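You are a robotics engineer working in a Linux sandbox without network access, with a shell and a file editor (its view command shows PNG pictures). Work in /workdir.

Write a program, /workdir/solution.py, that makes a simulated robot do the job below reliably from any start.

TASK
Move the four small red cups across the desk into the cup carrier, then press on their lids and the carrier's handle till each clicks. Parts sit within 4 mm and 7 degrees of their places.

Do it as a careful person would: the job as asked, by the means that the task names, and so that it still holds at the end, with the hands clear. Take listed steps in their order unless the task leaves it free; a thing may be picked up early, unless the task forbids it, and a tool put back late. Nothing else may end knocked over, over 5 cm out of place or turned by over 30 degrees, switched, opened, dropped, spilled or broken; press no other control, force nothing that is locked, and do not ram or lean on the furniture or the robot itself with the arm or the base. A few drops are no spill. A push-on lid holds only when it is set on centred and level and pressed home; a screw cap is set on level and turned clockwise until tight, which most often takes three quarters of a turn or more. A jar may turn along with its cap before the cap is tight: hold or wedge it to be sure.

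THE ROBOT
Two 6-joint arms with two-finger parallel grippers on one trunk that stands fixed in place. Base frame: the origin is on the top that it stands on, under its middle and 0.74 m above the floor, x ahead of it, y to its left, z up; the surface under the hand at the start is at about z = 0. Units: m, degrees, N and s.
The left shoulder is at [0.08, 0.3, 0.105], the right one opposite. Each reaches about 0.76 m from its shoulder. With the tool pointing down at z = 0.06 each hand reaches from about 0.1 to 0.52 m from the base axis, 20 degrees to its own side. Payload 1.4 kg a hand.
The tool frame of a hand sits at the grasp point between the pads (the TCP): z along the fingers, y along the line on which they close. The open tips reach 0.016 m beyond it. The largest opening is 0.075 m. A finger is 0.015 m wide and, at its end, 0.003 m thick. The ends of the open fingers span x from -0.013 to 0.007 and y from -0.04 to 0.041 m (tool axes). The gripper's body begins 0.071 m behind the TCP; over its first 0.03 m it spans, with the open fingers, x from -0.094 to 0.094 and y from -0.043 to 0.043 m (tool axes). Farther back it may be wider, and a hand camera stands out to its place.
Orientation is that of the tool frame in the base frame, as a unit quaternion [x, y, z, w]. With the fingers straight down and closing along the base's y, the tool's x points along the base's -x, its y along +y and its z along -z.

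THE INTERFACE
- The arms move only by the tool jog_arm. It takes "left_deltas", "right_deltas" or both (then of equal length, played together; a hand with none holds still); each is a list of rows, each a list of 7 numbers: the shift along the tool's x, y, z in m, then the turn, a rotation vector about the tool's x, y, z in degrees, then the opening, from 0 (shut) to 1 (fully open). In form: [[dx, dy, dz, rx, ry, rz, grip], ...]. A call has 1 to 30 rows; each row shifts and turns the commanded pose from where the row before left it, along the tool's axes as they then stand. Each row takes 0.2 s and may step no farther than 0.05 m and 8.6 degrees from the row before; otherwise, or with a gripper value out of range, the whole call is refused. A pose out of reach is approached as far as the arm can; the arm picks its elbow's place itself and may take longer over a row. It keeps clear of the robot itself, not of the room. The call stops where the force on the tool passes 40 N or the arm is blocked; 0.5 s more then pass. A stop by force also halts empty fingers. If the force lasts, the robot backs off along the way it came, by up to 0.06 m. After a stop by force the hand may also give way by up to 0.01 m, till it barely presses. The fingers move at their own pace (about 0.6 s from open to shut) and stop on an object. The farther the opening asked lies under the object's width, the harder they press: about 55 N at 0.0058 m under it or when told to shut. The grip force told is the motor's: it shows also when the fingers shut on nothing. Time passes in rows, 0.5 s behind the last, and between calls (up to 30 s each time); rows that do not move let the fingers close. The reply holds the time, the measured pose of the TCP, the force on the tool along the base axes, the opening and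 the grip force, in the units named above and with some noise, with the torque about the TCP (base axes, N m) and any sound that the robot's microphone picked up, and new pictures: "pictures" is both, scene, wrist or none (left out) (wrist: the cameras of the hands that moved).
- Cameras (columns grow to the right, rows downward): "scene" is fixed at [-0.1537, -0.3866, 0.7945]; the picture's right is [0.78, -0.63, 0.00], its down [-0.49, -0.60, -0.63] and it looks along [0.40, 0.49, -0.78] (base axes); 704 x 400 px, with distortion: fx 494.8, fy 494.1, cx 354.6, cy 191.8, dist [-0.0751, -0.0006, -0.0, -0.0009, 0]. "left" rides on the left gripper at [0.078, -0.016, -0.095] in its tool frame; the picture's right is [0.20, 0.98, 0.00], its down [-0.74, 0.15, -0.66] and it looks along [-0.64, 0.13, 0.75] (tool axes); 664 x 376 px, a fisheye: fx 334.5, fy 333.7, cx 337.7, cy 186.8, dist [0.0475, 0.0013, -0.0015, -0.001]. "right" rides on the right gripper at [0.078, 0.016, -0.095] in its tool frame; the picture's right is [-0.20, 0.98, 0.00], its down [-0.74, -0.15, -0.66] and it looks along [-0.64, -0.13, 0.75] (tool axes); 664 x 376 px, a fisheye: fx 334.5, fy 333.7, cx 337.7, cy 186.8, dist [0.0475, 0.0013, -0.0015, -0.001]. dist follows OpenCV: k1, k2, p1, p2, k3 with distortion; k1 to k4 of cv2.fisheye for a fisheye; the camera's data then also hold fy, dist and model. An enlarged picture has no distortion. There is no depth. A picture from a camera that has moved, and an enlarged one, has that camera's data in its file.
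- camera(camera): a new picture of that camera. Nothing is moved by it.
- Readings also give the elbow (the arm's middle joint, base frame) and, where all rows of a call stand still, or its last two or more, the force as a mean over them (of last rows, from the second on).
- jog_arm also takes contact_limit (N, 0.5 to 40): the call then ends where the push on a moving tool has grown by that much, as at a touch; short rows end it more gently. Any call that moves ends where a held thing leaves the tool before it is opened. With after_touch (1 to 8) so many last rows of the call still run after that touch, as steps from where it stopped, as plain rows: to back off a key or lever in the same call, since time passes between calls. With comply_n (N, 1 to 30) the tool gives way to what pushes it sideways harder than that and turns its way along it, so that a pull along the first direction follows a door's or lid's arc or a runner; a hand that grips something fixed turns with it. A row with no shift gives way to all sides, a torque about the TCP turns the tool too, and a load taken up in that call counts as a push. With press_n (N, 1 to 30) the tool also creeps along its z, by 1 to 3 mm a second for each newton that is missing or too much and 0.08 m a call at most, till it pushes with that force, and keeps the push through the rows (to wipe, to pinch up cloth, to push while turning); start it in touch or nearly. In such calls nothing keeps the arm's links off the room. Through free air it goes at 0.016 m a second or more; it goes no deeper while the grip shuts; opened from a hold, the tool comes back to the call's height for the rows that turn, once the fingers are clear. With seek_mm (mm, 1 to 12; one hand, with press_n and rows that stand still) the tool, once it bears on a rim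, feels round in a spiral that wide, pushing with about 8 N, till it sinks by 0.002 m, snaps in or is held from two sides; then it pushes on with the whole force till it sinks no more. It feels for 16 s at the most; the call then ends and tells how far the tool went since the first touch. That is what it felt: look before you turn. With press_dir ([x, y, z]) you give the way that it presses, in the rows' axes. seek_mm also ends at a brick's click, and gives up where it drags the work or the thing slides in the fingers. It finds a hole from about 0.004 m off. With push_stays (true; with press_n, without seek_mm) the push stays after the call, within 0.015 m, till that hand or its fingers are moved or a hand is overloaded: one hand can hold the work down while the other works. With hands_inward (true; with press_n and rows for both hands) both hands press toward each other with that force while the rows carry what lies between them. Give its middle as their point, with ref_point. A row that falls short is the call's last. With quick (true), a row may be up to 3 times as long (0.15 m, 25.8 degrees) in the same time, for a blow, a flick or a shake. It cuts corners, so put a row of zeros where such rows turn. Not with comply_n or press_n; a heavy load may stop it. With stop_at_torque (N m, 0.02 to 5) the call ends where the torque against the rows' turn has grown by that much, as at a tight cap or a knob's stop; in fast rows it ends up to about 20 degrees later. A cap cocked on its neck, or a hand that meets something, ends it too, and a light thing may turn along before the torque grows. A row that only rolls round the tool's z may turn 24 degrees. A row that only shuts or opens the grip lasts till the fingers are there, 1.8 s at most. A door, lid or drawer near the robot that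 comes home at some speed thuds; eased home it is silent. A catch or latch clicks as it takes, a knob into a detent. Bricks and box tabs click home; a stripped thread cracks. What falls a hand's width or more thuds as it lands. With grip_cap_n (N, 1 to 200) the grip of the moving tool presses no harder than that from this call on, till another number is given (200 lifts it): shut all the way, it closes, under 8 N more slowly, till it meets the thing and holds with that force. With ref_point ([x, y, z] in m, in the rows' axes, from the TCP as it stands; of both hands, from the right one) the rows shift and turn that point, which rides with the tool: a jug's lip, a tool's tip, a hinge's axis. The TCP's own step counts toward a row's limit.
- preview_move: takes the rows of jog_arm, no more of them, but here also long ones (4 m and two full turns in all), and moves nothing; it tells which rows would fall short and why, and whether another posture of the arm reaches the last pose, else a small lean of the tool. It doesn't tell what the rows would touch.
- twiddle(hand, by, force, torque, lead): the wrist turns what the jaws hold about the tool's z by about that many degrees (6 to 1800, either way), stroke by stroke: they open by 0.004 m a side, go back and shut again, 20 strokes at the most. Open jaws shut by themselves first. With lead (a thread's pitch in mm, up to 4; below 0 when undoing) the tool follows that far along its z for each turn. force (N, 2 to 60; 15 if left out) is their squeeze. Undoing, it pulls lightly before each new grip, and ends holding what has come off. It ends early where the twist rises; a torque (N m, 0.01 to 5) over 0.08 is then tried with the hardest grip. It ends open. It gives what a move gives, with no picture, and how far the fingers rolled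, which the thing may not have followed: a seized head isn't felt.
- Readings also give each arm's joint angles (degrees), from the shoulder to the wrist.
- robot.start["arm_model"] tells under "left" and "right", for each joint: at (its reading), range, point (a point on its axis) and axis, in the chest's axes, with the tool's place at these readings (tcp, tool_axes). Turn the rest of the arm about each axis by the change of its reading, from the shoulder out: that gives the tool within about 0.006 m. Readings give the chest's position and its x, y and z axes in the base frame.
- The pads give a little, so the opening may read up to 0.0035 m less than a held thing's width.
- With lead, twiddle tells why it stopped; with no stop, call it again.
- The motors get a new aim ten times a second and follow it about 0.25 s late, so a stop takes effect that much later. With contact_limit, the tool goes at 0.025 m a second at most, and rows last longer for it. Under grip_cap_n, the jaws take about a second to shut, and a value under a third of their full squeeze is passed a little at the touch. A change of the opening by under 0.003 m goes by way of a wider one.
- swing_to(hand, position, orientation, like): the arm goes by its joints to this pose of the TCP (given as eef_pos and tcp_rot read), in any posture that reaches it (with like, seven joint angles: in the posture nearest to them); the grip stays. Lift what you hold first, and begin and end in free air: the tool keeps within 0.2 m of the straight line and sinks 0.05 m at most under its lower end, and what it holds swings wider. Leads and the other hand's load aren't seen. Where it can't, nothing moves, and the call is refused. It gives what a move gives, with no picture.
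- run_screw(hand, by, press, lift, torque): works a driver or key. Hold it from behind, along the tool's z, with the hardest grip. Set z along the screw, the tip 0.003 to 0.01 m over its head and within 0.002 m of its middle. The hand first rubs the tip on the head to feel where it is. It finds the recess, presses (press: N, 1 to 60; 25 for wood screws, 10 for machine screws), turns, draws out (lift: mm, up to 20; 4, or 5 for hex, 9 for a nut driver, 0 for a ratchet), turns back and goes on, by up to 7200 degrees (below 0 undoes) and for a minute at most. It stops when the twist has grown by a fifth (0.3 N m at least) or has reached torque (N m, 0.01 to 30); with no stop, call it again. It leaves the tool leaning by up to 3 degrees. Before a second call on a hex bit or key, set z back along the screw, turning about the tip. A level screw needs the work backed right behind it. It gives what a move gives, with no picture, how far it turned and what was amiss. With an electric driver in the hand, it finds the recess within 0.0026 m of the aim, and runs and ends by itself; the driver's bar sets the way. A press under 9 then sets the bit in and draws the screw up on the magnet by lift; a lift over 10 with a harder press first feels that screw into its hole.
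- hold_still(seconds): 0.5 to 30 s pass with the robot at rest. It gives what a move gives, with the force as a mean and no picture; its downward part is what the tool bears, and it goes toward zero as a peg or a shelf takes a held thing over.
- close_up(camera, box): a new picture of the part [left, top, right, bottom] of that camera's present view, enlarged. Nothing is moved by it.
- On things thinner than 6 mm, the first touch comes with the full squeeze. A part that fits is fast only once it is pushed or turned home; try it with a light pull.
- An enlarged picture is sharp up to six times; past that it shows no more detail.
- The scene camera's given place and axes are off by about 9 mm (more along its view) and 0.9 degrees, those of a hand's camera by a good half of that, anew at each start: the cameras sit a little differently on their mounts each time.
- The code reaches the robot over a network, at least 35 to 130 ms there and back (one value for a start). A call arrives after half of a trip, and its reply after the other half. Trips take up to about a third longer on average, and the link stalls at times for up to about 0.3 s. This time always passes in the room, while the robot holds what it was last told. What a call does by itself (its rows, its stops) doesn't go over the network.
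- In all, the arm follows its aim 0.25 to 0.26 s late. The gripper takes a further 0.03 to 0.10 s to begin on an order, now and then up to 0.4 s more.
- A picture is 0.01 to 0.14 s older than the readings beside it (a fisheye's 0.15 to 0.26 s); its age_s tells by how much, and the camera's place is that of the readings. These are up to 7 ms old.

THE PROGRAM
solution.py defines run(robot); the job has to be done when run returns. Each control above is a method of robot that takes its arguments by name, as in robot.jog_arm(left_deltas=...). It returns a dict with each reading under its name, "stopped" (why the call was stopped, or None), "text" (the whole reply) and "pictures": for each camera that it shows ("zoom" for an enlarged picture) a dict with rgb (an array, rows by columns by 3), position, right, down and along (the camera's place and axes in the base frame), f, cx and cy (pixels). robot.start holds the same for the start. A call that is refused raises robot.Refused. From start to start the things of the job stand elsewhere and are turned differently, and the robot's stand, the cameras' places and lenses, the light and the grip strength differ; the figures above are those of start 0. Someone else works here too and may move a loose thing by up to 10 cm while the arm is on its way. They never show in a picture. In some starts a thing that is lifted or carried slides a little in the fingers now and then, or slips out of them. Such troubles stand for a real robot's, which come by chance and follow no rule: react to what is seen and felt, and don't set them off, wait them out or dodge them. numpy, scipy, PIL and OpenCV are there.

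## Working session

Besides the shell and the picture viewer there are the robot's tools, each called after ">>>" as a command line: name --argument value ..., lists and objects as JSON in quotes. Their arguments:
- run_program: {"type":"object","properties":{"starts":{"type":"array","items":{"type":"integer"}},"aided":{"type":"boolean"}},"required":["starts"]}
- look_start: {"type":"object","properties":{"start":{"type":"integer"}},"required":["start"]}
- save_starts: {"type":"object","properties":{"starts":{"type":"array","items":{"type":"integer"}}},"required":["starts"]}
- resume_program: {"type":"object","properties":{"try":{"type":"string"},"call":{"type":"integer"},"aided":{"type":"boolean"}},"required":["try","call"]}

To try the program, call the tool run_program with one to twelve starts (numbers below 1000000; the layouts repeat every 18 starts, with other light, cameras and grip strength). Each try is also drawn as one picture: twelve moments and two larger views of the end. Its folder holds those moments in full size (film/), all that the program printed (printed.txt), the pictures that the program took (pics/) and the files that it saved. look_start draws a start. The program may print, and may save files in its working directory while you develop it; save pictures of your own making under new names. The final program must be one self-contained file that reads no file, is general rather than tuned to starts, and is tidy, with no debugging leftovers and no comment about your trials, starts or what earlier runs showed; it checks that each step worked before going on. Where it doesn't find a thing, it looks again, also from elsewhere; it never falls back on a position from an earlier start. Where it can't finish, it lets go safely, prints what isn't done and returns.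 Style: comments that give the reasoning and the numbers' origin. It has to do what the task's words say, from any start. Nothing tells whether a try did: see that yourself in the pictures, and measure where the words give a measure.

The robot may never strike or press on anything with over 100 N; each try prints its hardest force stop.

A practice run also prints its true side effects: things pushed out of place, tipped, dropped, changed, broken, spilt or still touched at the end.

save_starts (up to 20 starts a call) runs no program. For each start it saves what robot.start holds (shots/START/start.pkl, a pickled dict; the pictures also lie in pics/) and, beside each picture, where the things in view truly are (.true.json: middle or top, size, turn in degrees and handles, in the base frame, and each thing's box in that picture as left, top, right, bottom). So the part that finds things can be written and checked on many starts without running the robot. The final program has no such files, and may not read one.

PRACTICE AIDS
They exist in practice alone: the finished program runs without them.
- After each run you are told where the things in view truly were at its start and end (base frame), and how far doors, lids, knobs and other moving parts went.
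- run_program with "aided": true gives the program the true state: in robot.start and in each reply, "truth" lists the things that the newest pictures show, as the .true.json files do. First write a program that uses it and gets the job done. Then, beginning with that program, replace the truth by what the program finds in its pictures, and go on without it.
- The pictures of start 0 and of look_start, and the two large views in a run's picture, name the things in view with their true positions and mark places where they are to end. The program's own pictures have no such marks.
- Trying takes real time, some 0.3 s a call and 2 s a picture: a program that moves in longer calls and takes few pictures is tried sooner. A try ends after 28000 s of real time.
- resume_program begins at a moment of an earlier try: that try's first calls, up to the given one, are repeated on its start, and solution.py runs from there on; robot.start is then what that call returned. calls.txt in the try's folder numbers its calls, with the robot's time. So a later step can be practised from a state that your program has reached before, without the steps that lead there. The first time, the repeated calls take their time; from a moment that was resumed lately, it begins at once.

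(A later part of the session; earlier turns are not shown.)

>>> run_program --starts '[21,22,23,24,25,32,35,38]'

```text
start 21: the program ran to its end; ended at 573 s after 364 calls; force stops 0; side effects: none; picture: runs/022_start21/film.png
truly, at the start (base frame, m): small red cup middle [0.381, 0.361, 0.048], turned -9.0 degrees; small red cup middle [0.438, 0.242, 0.048], turned -120.0 degrees; small red cup middle [0.251, 0.321, 0.048], turned 137.0 degrees; small red cup middle [0.334, 0.246, 0.048], turned -95.0 degrees; small black lid middle [0.39, -0.05, 0.018], turned -90.0 degrees; small black lid middle [0.385, -0.144, 0.018], turned -90.0 degrees; small black lid middle [0.273, -0.136, 0.018], turned 68.0 degrees; small black lid middle [0.128, -0.031, 0.008], turned 87.0 degrees; carrier handle middle [0.465, 0.095, 0.071], turned -90.0 degrees; driver module middle [0.36, -0.284, 0.024], turned -90.0 degrees; encoder knob middle [0.43, -0.33, 0.028], turned -90.0 degrees; display module middle [0.43, -0.255, 0.022], turned -90.0 degrees; driver module middle [0.36, -0.337, 0.024], turned -90.0 degrees; driver module middle [0.36, -0.231, 0.024], turned -90.0 degrees; plug-in relay middle [0.29, -0.325, 0.033], turned -90.0 degrees; plug-in relay middle [0.29, -0.25, 0.033], turned -90.0 degrees
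truly, at the end (base frame, m): small red cup middle [0.285, 0.049, 0.051], turned -68.0 degrees; small red cup middle [0.284, 0.136, 0.051], turned -152.0 degrees; small red cup middle [0.371, 0.05, 0.051], turned 94.0 degrees; small red cup middle [0.369, 0.136, 0.051], turned -105.0 degrees; small black lid middle [0.371, 0.05, 0.092], turned -114.0 degrees; small black lid middle [0.285, 0.049, 0.092], turned -81.0 degrees; small black lid middle [0.284, 0.136, 0.092], turned 91.0 degrees; small black lid middle [0.369, 0.136, 0.092], turned 143.0 degrees; carrier handle middle [0.327, 0.093, 0.088], turned -90.0 degrees; plug-in relay middle [0.29, -0.325, 0.033], turned -90.0 degrees; driver module middle [0.36, -0.337, 0.024], turned -90.0 degrees; plug-in relay middle [0.29, -0.25, 0.033], turned -90.0 degrees; driver module middle [0.36, -0.284, 0.024], turned -90.0 degrees; controller main board middle [0.35, -0.505, 0.027], turned -90.0 degrees; controller kit board middle [0.36, -0.505, 0.01], turned -90.0 degrees; encoder knob middle [0.43, -0.33, 0.028], turned -90.0 degrees
Trying again: a cup is not where it was.
Trying again: the cup did not go home.
Trying again: the handle did not go home.
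Trying again: the handle did not go home.
Trying again: the handle did not go home.
Done: the four cups are in the carrier, and their lids and the handle have clicked home.

start 22: the program ran to its end; ended at 471 s after 277 calls; force stops 0; side effects: none; picture: runs/022_start22/film.png
truly, at the start (base frame, m): small red cup middle [0.455, 0.33, 0.048], turned -90.0 degrees; small red cup middle [0.438, 0.242, 0.048], turned -120.0 degrees; small red cup middle [0.241, 0.306, 0.048], turned 25.0 degrees; small red cup middle [0.336, 0.366, 0.048], turned -33.0 degrees; small black lid middle [0.39, -0.05, 0.018], turned -90.0 degrees; small black lid middle [0.439, -0.145, 0.018], turned 43.0 degrees; small black lid middle [0.275, -0.053, 0.018], turned -90.0 degrees; small black lid middle [0.296, -0.143, 0.018], turned 88.0 degrees; carrier handle middle [0.465, 0.095, 0.071], turned -90.0 degrees; encoder knob middle [0.43, -0.33, 0.028], turned -90.0 degrees; driver module middle [0.36, -0.284, 0.024], turned -90.0 degrees; display module middle [0.43, -0.255, 0.022], turned -90.0 degrees; driver module middle [0.36, -0.337, 0.024], turned -90.0 degrees; driver module middle [0.36, -0.231, 0.024], turned -90.0 degrees; plug-in relay middle [0.29, -0.325, 0.033], turned -90.0 degrees; plug-in relay middle [0.29, -0.25, 0.033], turned -90.0 degrees
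truly, at the end (base frame, m): small red cup middle [0.282, 0.138, 0.051], turned -129.0 degrees; small red cup middle [0.282, 0.052, 0.051], turned -159.0 degrees; small red cup middle [0.368, 0.052, 0.051], turned -15.0 degrees; small red cup middle [0.368, 0.138, 0.051], turned -74.0 degrees; small black lid middle [0.368, 0.052, 0.092], turned -96.0 degrees; small black lid middle [0.282, 0.052, 0.092], turned 48.0 degrees; small black lid middle [0.368, 0.138, 0.092], turned -57.0 degrees; small black lid middle [0.282, 0.138, 0.092], turned 115.0 degrees; carrier handle middle [0.325, 0.095, 0.088], turned -91.0 degrees; plug-in relay middle [0.29, -0.325, 0.033], turned -90.0 degrees; driver module middle [0.36, -0.337, 0.024], turned -90.0 degrees; plug-in relay middle [0.29, -0.25, 0.033], turned -90.0 degrees; controller main board middle [0.35, -0.505, 0.027], turned -90.0 degrees; driver module middle [0.36, -0.284, 0.024], turned -90.0 degrees; controller kit board middle [0.36, -0.505, 0.01], turned -90.0 degrees; encoder knob middle [0.43, -0.33, 0.028], turned -90.0 degrees
Done: the four cups are in the carrier, and their lids and the handle have clicked home.

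start 23: the program ran to its end; ended at 568 s after 324 calls; force stops 0; side effects: none; picture: runs/022_start23/film.png
truly, at the start (base frame, m): small red cup middle [0.363, 0.319, 0.048], turned -55.0 degrees; small red cup middle [0.388, 0.192, 0.048], turned -120.0 degrees; small red cup middle [0.172, 0.223, 0.048], turned -24.0 degrees; small red cup middle [0.267, 0.316, 0.048], turned 177.0 degrees; small black lid middle [0.321, -0.127, 0.018], turned -89.0 degrees; small black lid middle [0.422, -0.202, 0.018], turned -104.0 degrees; small black lid middle [0.225, -0.103, 0.018], turned -90.0 degrees; small black lid middle [0.197, -0.192, 0.018], turned -74.0 degrees; carrier handle middle [0.415, 0.045, 0.071], turned -90.0 degrees; display module middle [0.38, -0.305, 0.022], turned -90.0 degrees; encoder knob middle [0.38, -0.38, 0.028], turned -90.0 degrees; driver module middle [0.31, -0.281, 0.024], turned -90.0 degrees; driver module middle [0.31, -0.334, 0.024], turned -90.0 degrees; driver module middle [0.31, -0.387, 0.024], turned -90.0 degrees; plug-in relay middle [0.24, -0.3, 0.033], turned -90.0 degrees; plug-in relay middle [0.24, -0.375, 0.033], turned -90.0 degrees
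truly, at the end (base frame, m): small red cup middle [0.232, 0.002, 0.051], turned -118.0 degrees; small red cup middle [0.232, 0.088, 0.051], turned -151.0 degrees; small red cup middle [0.318, 0.088, 0.051], turned -45.0 degrees; small red cup middle [0.318, 0.002, 0.051], turned 125.0 degrees; small black lid middle [0.318, 0.002, 0.092], turned -75.0 degrees; small black lid middle [0.232, 0.002, 0.092], turned -118.0 degrees; small black lid middle [0.318, 0.088, 0.092], turned -77.0 degrees; small black lid middle [0.232, 0.088, 0.092], turned -50.0 degrees; carrier handle middle [0.275, 0.045, 0.088], turned -90.0 degrees; plug-in relay middle [0.24, -0.375, 0.033], turned -90.0 degrees; driver module middle [0.31, -0.387, 0.024], turned -90.0 degrees; plug-in relay middle [0.24, -0.3, 0.033], turned -90.0 degrees; driver module middle [0.31, -0.334, 0.024], turned -90.0 degrees; encoder knob middle [0.38, -0.38, 0.028], turned -90.0 degrees; driver module middle [0.31, -0.281, 0.024], turned -90.0 degrees; display module middle [0.38, -0.305, 0.022], turned -90.0 degrees
Trying again: the cup did not go home.
Trying again: a cup is not where it was.
Trying again: the right hand did not get where it was sent.
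Trying again: a handle is not where it was.
Done: the four cups are in the carrier, and their lids and the handle have clicked home.

start 24: the program ran to its end; ended at 493 s after 293 calls; force stops 0; side effects: none; picture: runs/022_start24/film.png
truly, at the start (base frame, m): small red cup middle [0.479, 0.36, 0.048], turned -72.0 degrees; small red cup middle [0.375, 0.362, 0.048], turned 180.0 degrees; small red cup middle [0.296, 0.391, 0.048], turned 23.0 degrees; small red cup middle [0.251, 0.299, 0.048], turned 49.0 degrees; small black lid middle [0.39, -0.05, 0.018], turned -90.0 degrees; small black lid middle [0.385, -0.144, 0.018], turned -90.0 degrees; small black lid middle [0.153, -0.138, 0.008], turned 106.0 degrees; small black lid middle [0.293, -0.152, 0.018], turned 85.0 degrees; carrier handle middle [0.465, 0.095, 0.071], turned -90.0 degrees; driver module middle [0.36, -0.284, 0.024], turned -90.0 degrees; encoder knob middle [0.43, -0.33, 0.028], turned -90.0 degrees; display module middle [0.43, -0.255, 0.022], turned -90.0 degrees; driver module middle [0.36, -0.337, 0.024], turned -90.0 degrees; driver module middle [0.36, -0.231, 0.024], turned -90.0 degrees; plug-in relay middle [0.29, -0.325, 0.033], turned -90.0 degrees; plug-in relay middle [0.29, -0.25, 0.033], turned -90.0 degrees
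truly, at the end (base frame, m): small red cup middle [0.283, 0.138, 0.051], turned -116.0 degrees; small red cup middle [0.283, 0.052, 0.051], turned 120.0 degrees; small red cup middle [0.369, 0.138, 0.051], turned -25.0 degrees; small red cup middle [0.369, 0.052, 0.051], turned 9.0 degrees; small black lid middle [0.283, 0.138, 0.092], turned -92.0 degrees; small black lid middle [0.283, 0.052, 0.092], turned -88.0 degrees; small black lid middle [0.369, 0.138, 0.092], turned 157.0 degrees; small black lid middle [0.369, 0.052, 0.092], turned 110.0 degrees; carrier handle middle [0.325, 0.095, 0.088], turned -90.0 degrees; plug-in relay middle [0.29, -0.325, 0.033], turned -90.0 degrees; driver module middle [0.36, -0.337, 0.024], turned -90.0 degrees; plug-in relay middle [0.29, -0.25, 0.033], turned -90.0 degrees; controller main board middle [0.35, -0.505, 0.027], turned -90.0 degrees; driver module middle [0.36, -0.284, 0.024], turned -90.0 degrees; controller kit board middle [0.36, -0.505, 0.01], turned -90.0 degrees; encoder knob middle [0.43, -0.33, 0.028], turned -90.0 degrees
Trying again: the handle did not go home.
Done: the four cups are in the carrier, and their lids and the handle have clicked home.

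start 25: the program ran to its end; ended at 349 s after 195 calls; force stops 0; side effects: none; picture: runs/022_start25/film.png
truly, at the start (base frame, m): small red cup middle [0.363, 0.336, 0.048], turned -158.0 degrees; small red cup middle [0.488, 0.198, 0.048], turned -92.0 degrees; small red cup middle [0.262, 0.333, 0.048], turned 15.0 degrees; small red cup middle [0.473, 0.299, 0.048], turned -71.0 degrees; small black lid middle [0.445, -0.149, 0.018], turned -121.0 degrees; small black lid middle [0.141, -0.085, 0.008], turned -72.0 degrees; small black lid middle [0.275, -0.053, 0.018], turned -90.0 degrees; small black lid middle [0.268, -0.146, 0.018], turned -90.0 degrees; carrier handle middle [0.465, 0.095, 0.071], turned -90.0 degrees; encoder knob middle [0.43, -0.33, 0.028], turned -90.0 degrees; driver module middle [0.36, -0.284, 0.024], turned -90.0 degrees; display module middle [0.43, -0.255, 0.022], turned -90.0 degrees; driver module middle [0.36, -0.337, 0.024], turned -90.0 degrees; driver module middle [0.36, -0.231, 0.024], turned -90.0 degrees; plug-in relay middle [0.29, -0.325, 0.033], turned -90.0 degrees; plug-in relay middle [0.29, -0.25, 0.033], turned -90.0 degrees
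truly, at the end (base frame, m): small red cup middle [0.368, 0.138, 0.051], turned 165.0 degrees; small red cup middle [0.283, 0.138, 0.051], turned -114.0 degrees; small red cup middle [0.368, 0.052, 0.051], turned -33.0 degrees; small red cup middle [0.282, 0.052, 0.051], turned -120.0 degrees; small black lid middle [0.282, 0.052, 0.092], turned -129.0 degrees; small black lid middle [0.368, 0.138, 0.092], turned -22.0 degrees; small black lid middle [0.275, -0.053, 0.018], turned -90.0 degrees; small black lid middle [0.268, -0.146, 0.018], turned -90.0 degrees; carrier handle middle [0.465, 0.095, 0.071], turned -90.0 degrees; cup carrier middle [0.325, 0.095, 0.029], turned -90.0 degrees; cup practice board middle [0.36, 0.11, 0.015], turned -90.0 degrees; plug-in relay middle [0.29, -0.325, 0.033], turned -90.0 degrees; driver module middle [0.36, -0.337, 0.024], turned -90.0 degrees; plug-in relay middle [0.29, -0.25, 0.033], turned -90.0 degrees; driver module middle [0.36, -0.284, 0.024], turned -90.0 degrees; controller main board middle [0.35, -0.505, 0.027], turned -90.0 degrees
solution.py:403: RuntimeWarning: invalid value encountered in divide
  offsets, step = offsets[2:-2], normals / scale[:, None]
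solution.py:358: RuntimeWarning: invalid value encountered in cast
  u = np.clip(self.pixels(points) + 0.5, 0, (columns - 1, rows - 1)).astype(int)
IndexError: index -9223372036854775808 is out of bounds for axis 0 with size 376

start 32: the program ran to its end; ended at 508 s after 291 calls; force stops 0; side effects: none; picture: runs/022_start32/film.png
truly, at the start (base frame, m): small red cup middle [0.446, 0.32, 0.048], turned -31.0 degrees; small red cup middle [0.22, 0.311, 0.048], turned -136.0 degrees; small red cup middle [0.338, 0.332, 0.048], turned -28.0 degrees; small red cup middle [0.334, 0.246, 0.048], turned -95.0 degrees; small black lid middle [0.469, -0.072, 0.018], turned -91.0 degrees; small black lid middle [0.382, -0.076, 0.018], turned -90.0 degrees; small black lid middle [0.161, -0.136, 0.008], turned 100.0 degrees; small black lid middle [0.268, -0.146, 0.018], turned -90.0 degrees; carrier handle middle [0.465, 0.095, 0.071], turned -90.0 degrees; driver module middle [0.36, -0.284, 0.024], turned -90.0 degrees; encoder knob middle [0.43, -0.33, 0.028], turned -90.0 degrees; display module middle [0.43, -0.255, 0.022], turned -90.0 degrees; driver module middle [0.36, -0.337, 0.024], turned -90.0 degrees; driver module middle [0.36, -0.231, 0.024], turned -90.0 degrees; plug-in relay middle [0.29, -0.325, 0.033], turned -90.0 degrees; plug-in relay middle [0.29, -0.25, 0.033], turned -90.0 degrees
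truly, at the end (base frame, m): small red cup middle [0.282, 0.138, 0.051], turned -71.0 degrees; small red cup middle [0.368, 0.051, 0.051], turned 154.0 degrees; small red cup middle [0.282, 0.052, 0.051], turned -82.0 degrees; small red cup middle [0.368, 0.138, 0.051], turned -82.0 degrees; small black lid middle [0.282, 0.052, 0.092], turned -46.0 degrees; small black lid middle [0.368, 0.051, 0.092], turned -93.0 degrees; small black lid middle [0.368, 0.138, 0.092], turned 148.0 degrees; small black lid middle [0.282, 0.138, 0.092], turned -63.0 degrees; carrier handle middle [0.325, 0.095, 0.088], turned -90.0 degrees; plug-in relay middle [0.29, -0.325, 0.033], turned -90.0 degrees; driver module middle [0.36, -0.337, 0.024], turned -90.0 degrees; plug-in relay middle [0.29, -0.25, 0.033], turned -90.0 degrees; driver module middle [0.36, -0.284, 0.024], turned -90.0 degrees; controller main board middle [0.35, -0.505, 0.027], turned -90.0 degrees; controller kit board middle [0.36, -0.505, 0.01], turned -90.0 degrees; encoder knob middle [0.43, -0.33, 0.028], turned -90.0 degrees
Trying again: a lid is not where it was.
Done: the four cups are in the carrier, and their lids and the handle have clicked home.

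start 35: the program ran to its end; ended at 253 s after 152 calls; force stops 0; side effects: none; picture: runs/022_start35/film.png
truly, at the start (base frame, m): small red cup middle [0.455, 0.324, 0.048], turned 178.0 degrees; small red cup middle [0.489, 0.239, 0.048], turned 78.0 degrees; small red cup middle [0.279, 0.34, 0.048], turned 132.0 degrees; small red cup middle [0.334, 0.246, 0.048], turned -95.0 degrees; small black lid middle [0.39, -0.05, 0.018], turned -90.0 degrees; small black lid middle [0.338, -0.145, 0.018], turned -15.0 degrees; small black lid middle [0.275, -0.053, 0.018], turned -90.0 degrees; small black lid middle [0.137, -0.1, 0.008], turned -103.0 degrees; carrier handle middle [0.465, 0.095, 0.071], turned -90.0 degrees; encoder knob middle [0.43, -0.33, 0.028], turned -90.0 degrees; driver module middle [0.36, -0.284, 0.024], turned -90.0 degrees; display module middle [0.43, -0.255, 0.022], turned -90.0 degrees; driver module middle [0.36, -0.337, 0.024], turned -90.0 degrees; driver module middle [0.36, -0.231, 0.024], turned -90.0 degrees; plug-in relay middle [0.29, -0.325, 0.033], turned -90.0 degrees; plug-in relay middle [0.29, -0.25, 0.033], turned -90.0 degrees
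truly, at the end (base frame, m): small red cup middle [0.282, 0.052, 0.051], turned 128.0 degrees; small red cup middle [0.282, 0.138, 0.051], turned 50.0 degrees; small red cup middle [0.368, 0.052, 0.051], turned 86.0 degrees; small red cup middle [0.368, 0.138, 0.051], turned -107.0 degrees; small black lid middle [0.39, -0.05, 0.018], turned -90.0 degrees; small black lid middle [0.338, -0.145, 0.018], turned -15.0 degrees; small black lid middle [0.275, -0.053, 0.018], turned -90.0 degrees; small black lid middle [0.368, 0.138, 0.092], turned -52.0 degrees; carrier handle middle [0.465, 0.095, 0.071], turned -90.0 degrees; cup carrier middle [0.325, 0.095, 0.029], turned -90.0 degrees; cup practice board middle [0.36, 0.11, 0.015], turned -90.0 degrees; plug-in relay middle [0.29, -0.325, 0.033], turned -90.0 degrees; driver module middle [0.36, -0.337, 0.024], turned -90.0 degrees; plug-in relay middle [0.29, -0.25, 0.033], turned -90.0 degrees; driver module middle [0.36, -0.284, 0.024], turned -90.0 degrees; controller main board middle [0.35, -0.505, 0.027], turned -90.0 degrees
Trying again: the cup did not go home.
solution.py:403: RuntimeWarning: invalid value encountered in divide
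  offsets, step = offsets[2:-2], normals / scale[:, None]
solution.py:358: RuntimeWarning: invalid value encountered in cast
  u = np.clip(self.pixels(points) + 0.5, 0, (columns - 1, rows - 1)).astype(int)
IndexError: index -9223372036854775808 is out of bounds for axis 0 with size 376

start 38: the program ran to its end; ended at 484 s after 301 calls; force stops 0; side effects: none; picture: runs/022_start38/film.png
truly, at the start (base frame, m): small red cup middle [0.23, 0.302, 0.048], turned 142.0 degrees; small red cup middle [0.438, 0.242, 0.048], turned -120.0 degrees; small red cup middle [0.498, 0.38, 0.048], turned 60.0 degrees; small red cup middle [0.334, 0.246, 0.048], turned -95.0 degrees; small black lid middle [0.445, -0.131, 0.018], turned -56.0 degrees; small black lid middle [0.123, 0.027, 0.008], turned -56.0 degrees; small black lid middle [0.275, -0.053, 0.018], turned -90.0 degrees; small black lid middle [0.268, -0.146, 0.018], turned -90.0 degrees; carrier handle middle [0.465, 0.095, 0.071], turned -90.0 degrees; driver module middle [0.36, -0.284, 0.024], turned -90.0 degrees; encoder knob middle [0.43, -0.33, 0.028], turned -90.0 degrees; display module middle [0.43, -0.255, 0.022], turned -90.0 degrees; driver module middle [0.36, -0.337, 0.024], turned -90.0 degrees; driver module middle [0.36, -0.231, 0.024], turned -90.0 degrees; plug-in relay middle [0.29, -0.325, 0.033], turned -90.0 degrees; plug-in relay middle [0.29, -0.25, 0.033], turned -90.0 degrees
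truly, at the end (base frame, m): small red cup middle [0.368, 0.052, 0.051], turned 89.0 degrees; small red cup middle [0.282, 0.052, 0.051], turned -158.0 degrees; small red cup middle [0.283, 0.138, 0.051], turned 13.0 degrees; small red cup middle [0.369, 0.138, 0.051], turned -114.0 degrees; small black lid middle [0.282, 0.052, 0.092], turned -37.0 degrees; small black lid middle [0.368, 0.052, 0.092], turned -47.0 degrees; small black lid middle [0.369, 0.138, 0.092], turned -57.0 degrees; small black lid middle [0.283, 0.138, 0.092], turned -61.0 degrees; carrier handle middle [0.325, 0.095, 0.088], turned -90.0 degrees; plug-in relay middle [0.29, -0.325, 0.033], turned -90.0 degrees; driver module middle [0.36, -0.337, 0.024], turned -90.0 degrees; plug-in relay middle [0.29, -0.25, 0.033], turned -90.0 degrees; driver module middle [0.36, -0.284, 0.024], turned -90.0 degrees; controller main board middle [0.35, -0.505, 0.027], turned -90.0 degrees; controller kit board middle [0.36, -0.505, 0.01], turned -90.0 degrees; encoder knob middle [0.43, -0.33, 0.028], turned -90.0 degrees
Done: the four cups are in the carrier, and their lids and the handle have clicked home.
```

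```bash
cd /workdir/dev; wc -l src/*; cat src/10_head.py src/20_shapes.py
```

```text
   91 src/10_head.py
  228 src/20_shapes.py
  153 src/30_vision.py
  260 src/40_arm.py
  157 src/50_desk.py
  489 src/60_job.py
 1378 total
"""Puts four cups into a carrier, clicks their lids on, and clicks the carrier's handle in.

The joints are soft and the readings lie millimetres and degrees off the truth, so no place is
taken on trust: the hand's camera measures the held part and its seat in one picture, by fitting
their known outlines to the picture's edges, and the hand moves by the difference.
Lengths are in metres, angles in radians unless they are said to be degrees.
"""
from contextlib import suppress

import cv2
import numpy as np
from scipy.optimize import least_squares
from scipy.spatial.transform import Rotation

X, Y, Z = np.eye(3)
DEG = np.pi / 180


class Setback(Exception):
    """Something is not as expected, so the step begins anew with a fresh look."""


class Failed(Exception):
    """The job cannot be finished; the text says why."""


# ------------------------------------------------------------------------------------ geometry

def length(v):
    return np.linalg.norm(v, axis=-1)


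def unit(v):
    return v / (length(v)[..., None] + 1e-12)


def turn(vector):
    """Rotation matrix of a rotation vector."""
    return cv2.Rodrigues(np.asarray(vector, float))[0]


def turn_vector(matrix):
    return Rotation.from_matrix(matrix).as_rotvec()


def swing(a, b):
    """The shortest rotation, as a vector, that lays the unit vector a on b."""
    axis = np.cross(a, b)
    return unit(axis) * np.arctan2(length(axis), a @ b)


def heading(v):
    return np.arctan2(v[1], v[0])


def grid(*axes):
    return np.stack(np.meshgrid(*axes, indexing='ij'), -1).reshape(-1, len(axes))


def pointing(yaw, pitch):
    """Tool axes with a level closing line and the fingers leaning by pitch toward yaw."""
    return turn(yaw * Z) @ turn((np.pi - pitch) * Y)


class Pose:
    """A place p with axes R (as columns). Calling it takes points from its frame to the outer one."""

    def __init__(self, p=(0, 0, 0), R=np.eye(3)):
        self.p, self.R = np.array(p, float), np.array(R, float)

    def __call__(self, points):
        return points @ self.R.T + self.p

    def __matmul__(self, other):
        return Pose(self(other.p), self.R @ other.R)

    def inverse(self):
        return Pose(-self.p @ self.R, self.R.T)

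    def moved(self, shift, rotation=(0, 0, 0)):
        """Shifted, and turned about its own origin, both in the outer frame's axes."""
        return Pose(self.p + shift, turn(rotation) @ self.R)

    def less(self, other):
        """The shift and the rotation vector that take the other pose to this one."""
        return np.r_[self.p - other.p, turn_vector(self.R @ other.R.T)]

    def tilt(self):
        return np.arccos(np.clip(self.R[2, 2], -1, 1))


# -------------------------------------------------------------------------------------- shapes
# Sizes of the kit's parts and of the fingers, measured in enlarged pictures. A part's origin is
# the middle of its foot. outline(eye) gives points on its visible edges, the outward normals there
# and the colour cue that falls off across each; solid(points) tells which points lie within it.

DARK, RED, ORANGE, GREY, HIDDEN = range(5)
MAT = 0.010                # top of the mat; the bare desk is at 0


def edge(eye, points, tangents, outward, cue, bulge=0.0):
    """One stretch of outline; bulge is the radius to which the edge is rounded."""
    normals = unit(np.cross(tangents, points - eye))
    normals *= np.sign((normals * outward).sum(-1))[:, None]
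    return points + bulge * normals, normals, np.full(len(points), cue)


def ring(eye, centre, radius, cue, bulge=0.0, count=48, facing=1):
    angle = (np.arange(count) + 0.5) * 2 * np.pi / count
    out = np.c_[np.cos(angle), np.sin(angle), 0 * angle]
    return edge(eye, centre + radius * out, np.cross(Z, out), facing * out, cue, bulge)


def line(eye, a, b, outward, cue, step=0.004):
    count = max(2, round(length(np.subtract(b, a)) / step))
    share = (np.arange(count)[:, None] + 0.5) / count
    return edge(eye, a + share * np.subtract(b, a), np.subtract(b, a), outward, cue)


def hoops(*sizes):
    """Eight points on each of these circles (radius, z)."""
    return np.array([(r * np.cos(a), r * np.sin(a), z) for r, z in sizes for a in np.arange(8) * np.pi / 4])


def joined(stretches):
    return tuple(np.concatenate(column) for column in zip(*stretches))


def visible(shape, eye):
    """The shape's outline, less what the shape itself covers."""
    points, normals, cues = shape.outline(eye)
    steps = np.r_[0.0005:0.012:0.001, 0.012:0.13:0.003][:, None, None]
    beside, sight = points + 0.0002 * normals, unit(eye - points)
    shown = ~shape.solid(beside + steps * sight).any(0)
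    if shape.cue in (DARK, ORANGE):            # all of one colour: an edge also needs a free background
        shown &= ~shape.solid(beside - steps * sight).any(0)
    return points[shown], normals[shown], cues[shown]


class Cup:
    name, cue, radius, height = 'cup', RED, 0.0295, 0.076
    lean, support = 0.04, 0.6
    hull, gaps, squeeze = hoops((0.022, 0), (0.026, 0.038), (0.03, 0.076)), (0.042, 0.06), 6
    entry, stages, widths = 0.0335, (0.025, 0.008, 0.004), np.arange(0.85, 0.99, 0.015)
    rim, foot, flare = 0.02845, 0.02065, 0.1048      # middle of the rolled rim; wall r = foot + flare z

    def outline(self, eye):
        # The wall's two sides as seen from the eye are where its tangent planes touch the cone.
        cosine = np.clip((self.foot + self.flare * eye[2]) / max(length(eye[:2]), 1e-6), -1, 1)
        points, normals, cues = ring(eye, (self.height - 0.001) * Z, self.rim, GREY, 0.001, 64)
        # Between them the rim is seen against the wall, so there it is the red that ends.
        near = unit(points[:, :2]) @ unit(eye[:2]) > cosine + 0.1
        normals[near], cues[near] = -normals[near], RED
        # The red print begins 2.3 mm above the foot.
        stretches = [(points, normals, cues), ring(eye, 0.0023 * Z, 0.0209, RED)]
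        for angle in heading(eye) + np.array([-1, 1]) * np.arccos(cosine):
            out = turn(angle * Z) @ X
            stretches.append(line(eye, *[(self.foot + self.flare * z) * out + z * Z for z in (0.006, 0.068)], out, RED))
        return joined(stretches)

    def solid(self, points):
        z = points[..., 2]
        return length(points[..., :2]) < np.interp(z, (0, 0.074), (0.0204, 0.0281), 0, 0)


class Lid:
    name, cue, radius, height = 'lid', DARK, 0.031, 0.016
    lean, support = 0.15, 0.78                       # it may lie aslant on the mat's edge
    hull, gaps, squeeze = hoops((0.031, 0), (0.026, 0.016)), (0.046, 0.064), 30
    entry, stages, widths = 0.006, (0.03, 0.01, 0.005), (1.0,)
    rings = ((0.0305, 0.0005, 0.0005), (0.0287, 0.0046, 0.002), (0.0237, 0.0139, 0.002))  # r, z, bulge

    def outline(self, eye):
        return joined([ring(eye, z * Z, r, DARK, bulge, 64) for r, z, bulge in self.rings])

    def solid(self, points):
        z = points[..., 2]
        radius = np.interp(z, (0, 0.005, 0.0066, 0.0145, 0.0158), (0.0308, 0.0305, 0.0275, 0.0254, 0.0237), 0, 0)
        return length(points[..., :2]) < radius


class Handle:
    """A flat part in its x-z plane: a loop on a stem, which ends in the tab that clicks."""
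    name, cue, radius, height = 'handle', ORANGE, 0.036, 0.118
    lean, support = 0.05, 0.55
    hull = np.vstack([grid((-0.012, 0.012), (0,), (0, 0.04)), grid((-0.036, 0.036), (0,), (0.08, 0.118))])
    gaps, squeeze = (0.0025, 0.012), 200
    entry, stages, widths = 0.018, (0.075, 0.03, 0.008, 0.005), (1.0,)
    # Slabs with rounded corners: half width, half thickness, bottom, top, corner radius.
    tab, stem = (0.0079, 0.0024, 0, 0.0182, 0), (0.0118, 0.0035, 0.0182, 0.085, 0)
    loop, window = (0.0359, 0.0035, 0.081, 0.118, 0.008), (0.0265, 0.0035, 0.090, 0.109, 0.003)

    def __init__(self, free):
        self.slabs = [self.stem, self.loop] + [self.tab] * free       # the tab shows only out of a slot

    def outline(self, eye):
        stretches = []
        for slab in (*self.slabs, self.window):
            (width, half, low, top, corner), sign = slab, -1 if slab is self.window else 1
            middle, inner = (low + top) / 2 * Z, np.array([width - corner, 0, (top - low) / 2 - corner])
            for out, along in ((X, Z), (-X, Z), (Z, X), (-Z, X)):
                side, reach = middle + out * (inner + corner), along * inner
                stretches += [line(eye, side - reach + half * face, side + reach + half * face, sign * out + face,
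                                   ORANGE, 0.003) for face in (-Y, Y)]
            # Seen edge on, it ends where the line of sight grazes a corner.
            for quarter in grid((-1, 1), (0,), (-1, 1)) if sign > 0 else ():
                centre = middle + quarter * inner
                out = unit(np.cross(Y, centre - eye))
                out *= np.sign(out @ quarter)
                if (out * quarter >= 0).all():
                    point = centre + corner * out
                    stretches.append(line(eye, point - 0.8 * half * Y, point + 0.8 * half * Y, out, ORANGE, 0.0008))
        return joined(stretches)

    def solid(self, points):
        def within(width, half, low, top, corner):
            x = np.maximum(np.abs(points[..., 0]) - width + corner, 0)
            z = np.maximum(np.abs(points[..., 2] - (low + top) / 2) - (top - low) / 2 + corner, 0)
            return (np.abs(points[..., 1]) < half) & (np.hypot(x, z) <= corner)
        return np.any([within(*slab) for slab in self.slabs], 0) & ~within(*self.window)


class Seat:
    """The place of a part's foot in the carrier's frame."""

    def __init__(self, shape, place):
        self.shape, self.place, self.filled = shape, place, False


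class Carrier:
    """The top plate with four holes and the slot (along x), and the parts that sit in it so far."""
    name, cue, radius, height = 'carrier', GREY, 0.082, 0.037
    lean, support = 0.05, 0.6
    holes = grid((-0.0431, 0.0431), (-0.0431, 0.0431), (0.0035,))     # where the cups' feet rest
    hole_radius, corner, slot = 0.0243, 0.016, (0.008, 0.0025)

    def __init__(self):
        self.seats = ([Seat(CUP, hole) for hole in self.holes]
                      + [Seat(LID, hole + (CUP.height - LID.entry) * Z) for hole in self.holes]
                      + [Seat(HANDLE, (self.height - HANDLE.entry) * Z)])

    @property
    def parts(self):
        return [(seat.shape, seat.place) for seat in self.seats if seat.filled]

    def empty(self, shape=None):
        """The empty seats, for this shape or for any, in the task's order."""
        return [seat for seat in self.seats if not seat.filled and shape in (None, seat.shape)]

    def outline(self, eye):
        top, straight = self.height * Z, self.radius - self.corner
        stretches = [ring(eye, hole * (1, 1, 0) + top, self.hole_radius, GREY, count=32, facing=-1)
                     for hole in self.holes]
        for out, along in ((X, Y), (-X, Y), (Y, X), (-Y, X)):
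            middle = top + self.radius * out
            stretches.append(line(eye, middle - straight * along, middle + straight * along, out, GREY, 0.007))
            middle, reach = top + out * (*self.slot, 0), 0.8 * along * (*self.slot, 0)
            stretches.append(line(eye, middle - reach, middle + reach, out, DARK, 0.002))
        for shape, place in self.parts:
            points, normals, cues = visible(shape, eye - place)
            above = points[:, 2] + place[2] > self.height
            stretches.append((points[above] + place, normals[above], cues[above]))
        return joined(stretches)

    def solid(self, points):
        inside = np.zeros(points.shape[:-1], bool)
        for shape, place in self.parts:
            inside |= shape.solid(points - place)
        return inside


class Squeezed:
    """A held part: the fingers narrow a paper cup along its y axis, and the plate hides what has sunk in."""

    def __init__(self, shape, width, sunk=0.0):
        self.shape = FREE_HANDLE if shape is HANDLE else shape
        self.cue, self.height, self.scale, self.sunk = shape.cue, shape.height, np.array([1, width, 1]), sunk

    def outline(self, eye):
        points, normals, cues = self.shape.outline(eye / self.scale)
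        above = points[:, 2] > self.sunk - 0.001
        return points[above] * self.scale, unit(normals[above] / self.scale), cues[above]

    def solid(self, points):
        return self.shape.solid(points / self.scale)


class Fingers:
    """Both fingers in the tool frame. Columns: z, x of the back edge, thickness."""
    cue, height, front = DARK, 0.0, 0.0065
    table = np.array([(16, -7.2, 2.4), (13, -9.6, 2.9), (8, -14.3, 3.8), (0, -20.7, 5.2), (-10, -27.3, 7),
                      (-20, -33.9, 11), (-30, -55, 21), (-43, -94, 28)]) / 1000

    def __init__(self, gap):
        self.gap = gap

    def corners(self, side):
        """The corners of one finger's cross sections: inner back, outer front, inner front, outer back."""
        z, back, thick = self.table.T
        inner, outer = side * self.gap / 2 + 0 * z, side * (self.gap / 2 + thick)
        front = self.front + 0 * z
        return [np.c_[x, y, z] for x, y in ((back, inner), (front, outer), (front, inner), (back, outer))]

    def outline(self, eye):
        stretches = []
        for side in (-1, 1):
            inner, outer, front, _ = self.corners(side)
            stretches += [line(eye, inner[i], inner[i + 1], -side * Y - X, DARK, 0.003) for i in range(5)]
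            stretches += [line(eye, outer[i], outer[i + 1], side * Y, DARK, 0.003) for i in range(4)]
            stretches.append(line(eye, front[0], outer[0], Z, DARK))
        return joined(stretches)

    def solid(self, points):
        return np.zeros(points.shape[:-1], bool)


CUP, LID, HANDLE, FREE_HANDLE = Cup(), Lid(), Handle(free=False), Handle(free=True)
```

```bash
cd /workdir/dev; cat src/30_vision.py
```

```text
# -------------------------------------------------------------------------------------- vision

def camera_pose(picture):
    axes = np.array([picture['right'], picture['down'], picture['along']]).T
    return Pose(picture['position'], Rotation.from_matrix(axes).as_matrix())


class View:
    """A picture with its camera's pose, in which known shapes are searched for and measured."""

    def __init__(self, picture, pose):
        self.pose, self.lens, self.dist = pose, picture.get('model'), picture.get('dist')
        self.focal = np.array([picture['f'], picture.get('fy', picture['f'])])
        self.centre = np.array([picture['cx'], picture['cy']])
        self.rgb = cv2.GaussianBlur(picture['rgb'].astype(np.float32), (0, 0), 0.8)
        r, g, b = cv2.split(self.rgb)
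        most, least = np.maximum(np.maximum(r, g), b), np.minimum(np.minimum(r, g), b)
        # The cues are ratios, so that exposure drops out, scaled to change by about 1 across a good edge.
        self.cues = np.dstack([-np.log(most + 10) / 0.7, np.maximum(r - g, 0) / (r + g + 20) / 0.4,
                               np.clip(np.minimum(2 * (g - b), r - g - 0.7 * b) / (r + 20) / 0.25, 0, 1),
                               np.clip(1.6 - (most - least) / (most + 10) / 0.2, 0, 1), 0 * r])
        self.cues[[0, -1], :, HIDDEN] = self.cues[:, [0, -1], HIDDEN] = 1
        # The level from which a cue counts as that colour; black is half as bright as the brighter parts.
        self.least = {DARK: np.percentile(self.cues[::4, ::4, DARK], 25) + 1, RED: 0.8, ORANGE: 0.6, GREY: 0.6}

    def pixels(self, points):
        c = (points - self.pose.p) @ self.pose.R
        u = c[..., :2] / np.maximum(c[..., 2:], 1e-4)
        r2, k = (u * u).sum(-1, keepdims=True) + 1e-12, self.dist
        if self.lens == 'fisheye':
            angle = np.arctan(np.sqrt(r2))
            u = u * angle / np.sqrt(r2) * np.polyval([*k[::-1], 1], angle * angle)
        elif self.lens:
            u = u * np.polyval([k[4], k[1], k[0], 1], np.minimum(r2, 2))
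        return u * self.focal + self.centre

    def cues_at(self, points):
        rows, columns = self.rgb.shape[:2]
        u = np.clip(self.pixels(points) + 0.5, 0, (columns - 1, rows - 1)).astype(int)
        return self.cues[u[..., 1], u[..., 0]]

    def hide(self, points, margin=4):
        """Marks as hidden what lies behind the hull of these points, and margin pixels round it."""
        points = points[(points - self.pose.p) @ self.pose.R[:, 2] > 0.01]
        if len(points) > 2:
            hull = cv2.convexHull(np.clip(self.pixels(points), -4000, 4000).astype(np.int32))
            mask = np.zeros(self.rgb.shape[:2], np.uint8)
            cv2.fillConvexPoly(mask, hull, 1)
            cv2.polylines(mask, [hull], True, 1, 2 * margin + 1)
            self.cues[mask > 0, HIDDEN] = 1

    def outline(self, shape, pose):
        points, normals, cues = visible(shape, pose.inverse()(self.pose.p))
        return pose(points), normals @ pose.R.T, cues

    def contrast(self, points, normals, cues, reach):
        """How well (0..1) the picture changes as it should across each point, and whether it shows."""
        inner, outer = self.cues_at(points - reach * normals), self.cues_at(points + reach * normals)
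        drop = inner - outer
        drop[..., GREY] = inner[..., GREY] * np.minimum(4 * np.abs(drop[..., DARK]) + drop[..., GREY], 1)
        value = np.clip(drop[..., np.arange(len(cues)), cues], 0, 1)
        return value, inner[..., HIDDEN] + outer[..., HIDDEN] == 0

    def match(self, shape, pose, shifts, reach):
        """A score (0..1) for each shift of the shape; what is hidden counts as a poor match."""
        outline = self.outline(shape, pose)
        points, normals, cues = (column[::max(1, len(column) // 50)] for column in outline)
        value, shown = self.contrast(points + shifts[:, None], normals, cues, reach)
        return np.where(shown, value, 0.25).mean(1)

    def edges(self, points, normals, cues, width):
        """For each point: pixels to the best edge within width, pixels per metre, found, shown."""
        at = self.pixels(points)
        along = unit(self.pixels(points + 1e-4 * np.cross(normals, points - self.pose.p)) - at)
        across = along[:, ::-1] * (1, -1)
        scale = ((self.pixels(points + 1e-5 * normals) - at) * across).sum(1) / 1e-5
        across, scale = across * np.sign(scale)[:, None], np.abs(scale)
        offsets = np.arange(-width - 1, width + 1.01, 0.5)
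        path = (at[:, None] + offsets[:, None] * across[:, None]).astype(np.float32)
        profile = sum(cv2.remap(self.rgb, path + side * along[:, None].astype(np.float32), None,
                                cv2.INTER_LINEAR, borderMode=cv2.BORDER_REPLICATE) for side in (-1, 0, 1)) / 3
        slope = length(profile[:, 2:] - profile[:, :-2])
        before, here, after = slope[:, :-2], slope[:, 1:-1], slope[:, 2:]
        offsets, step = offsets[2:-2], normals / scale[:, None]
        value, shown = self.contrast(points + offsets[:, None, None] * step, step, cues, 1.8)
        peaks = here * (here >= before) * (here > after) * (here > 2) * ((value > 0.12) & shown).T
        best = np.arange(len(at)), np.argmax(peaks * np.exp(-0.5 * (offsets / width) ** 2), 1)
        # A parabola through the three samples round the peak places the edge between pixels.
        fraction = 0.25 * (before - after)[best] / np.minimum((before - 2 * here + after)[best], -1e-9)
        found = peaks[best] > 0
        return np.where(found, offsets[best[1]] + fraction, 0), scale, found, shown[len(offsets) // 2]

    def fit(self, shape, guess, spread, search=0.0, axes=np.eye(3)):
        """The shape's pose near a guess whose error has the spreads (along the axes, and about them).

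        The result also tells the share of the visible outline that lies on edges (support), the share
        of the outline that is visible (seen) and the spreads that are left.
        """
        spread, pose = np.asarray(spread, float), guess
        if search:
            sight = unit(guess.p + shape.height / 2 * Z - self.pose.p)
            side = unit(np.cross(sight, X + Y + Z))
            steps = np.linspace(-search, search, 19)
            shifts = grid(steps, steps, steps[1::4]) @ np.array([side, np.cross(sight, side), sight])
            score = self.match(shape, guess, shifts, max(search / 9, 0.001))
            pose = guess.moved(shifts[np.argmax(score - 0.01 * length(shifts @ axes / spread[:3]) ** 2)])
        for width in (7, 5, 3, 2, 2):
            points, normals, cues = self.outline(shape, pose)
            offset, scale, found, shown = self.edges(points, normals, cues, width)
            slopes = scale[:, None] * np.c_[normals @ axes, np.cross(points - pose.p, normals) @ axes] * spread
            drift = np.r_[(pose.p - guess.p) @ axes, turn_vector(pose.R @ guess.R.T) @ axes] / spread
            change = np.zeros(6)
            for softness in (0.6, 0.4, 0.25, 0.25):
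                weight = found / (1 + ((offset - slopes @ change) / (softness * width)) ** 2) ** 2
                normal = slopes.T @ (slopes * weight[:, None]) + np.eye(6)
                change = np.linalg.solve(normal, slopes.T @ (weight * offset) - drift)
            pose = pose.moved(*(change * spread).reshape(2, 3) @ axes.T)
        pose.support = (found & shown & (np.abs(offset - slopes @ change) < 1)).sum() / max(shown.sum(), 1)
        pose.merit = weight.sum() / max(shown.sum(), 1)
        pose.seen, pose.spread = shown.mean(), spread * np.sqrt(np.diag(np.linalg.inv(normal)))
        return pose

    def coloured(self, shape, pose):
        """Whether the shape's own colour lies just within its outline."""
        points, normals, cues = self.outline(shape, pose)
        inner = self.cues_at((points - 0.003 * normals)[cues == shape.cue])
        levels = inner[inner[:, HIDDEN] == 0, shape.cue]
        return len(levels) > 5 and np.percentile(levels, 75) > self.least[shape.cue]

    def find(self, shape, area, z, yaws=(0,)):
        """All things of this shape that stand in the area (x, x, y, y) at about height z, best first."""
        shifts = grid(*[np.arange(-0.03, 0.031, 0.004)] * 2, (0,))
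        hits = []
        for tile in grid(*(np.arange(low + 0.03, high + 0.03, 0.064) for low, high in (area[:2], area[2:])), (z,)):
            cues = self.cues_at(tile + shifts + 0.6 * shape.height * Z)
            if not (cues[cues[:, HIDDEN] == 0, shape.cue] > self.least[shape.cue]).any():
                continue
            for yaw in yaws:
                pose = Pose(tile, turn(yaw * Z))
                score = self.match(shape, pose, shifts, 0.004)
                hits.append((score.max(), pose.moved(shifts[np.argmax(score)])))
        tried, things = [], []
        for score, pose in sorted(hits, key=lambda hit: -hit[0])[:24]:
            if score < 0.42 or any(length((pose.p - p)[:2]) < 0.02 for p in tried):
                continue
            tried.append(pose.p)
            pose = self.fit(shape, pose, (0.01, 0.01, 0.008, shape.lean, shape.lean, 0.1), 0.008)
            if (pose.support > shape.support and pose.seen > 0.45 and self.coloured(shape, pose)
                    and all(length((pose.p - other.p)[:2]) > 1.5 * shape.radius for other in things)):
                things.append(pose)
        return things
```

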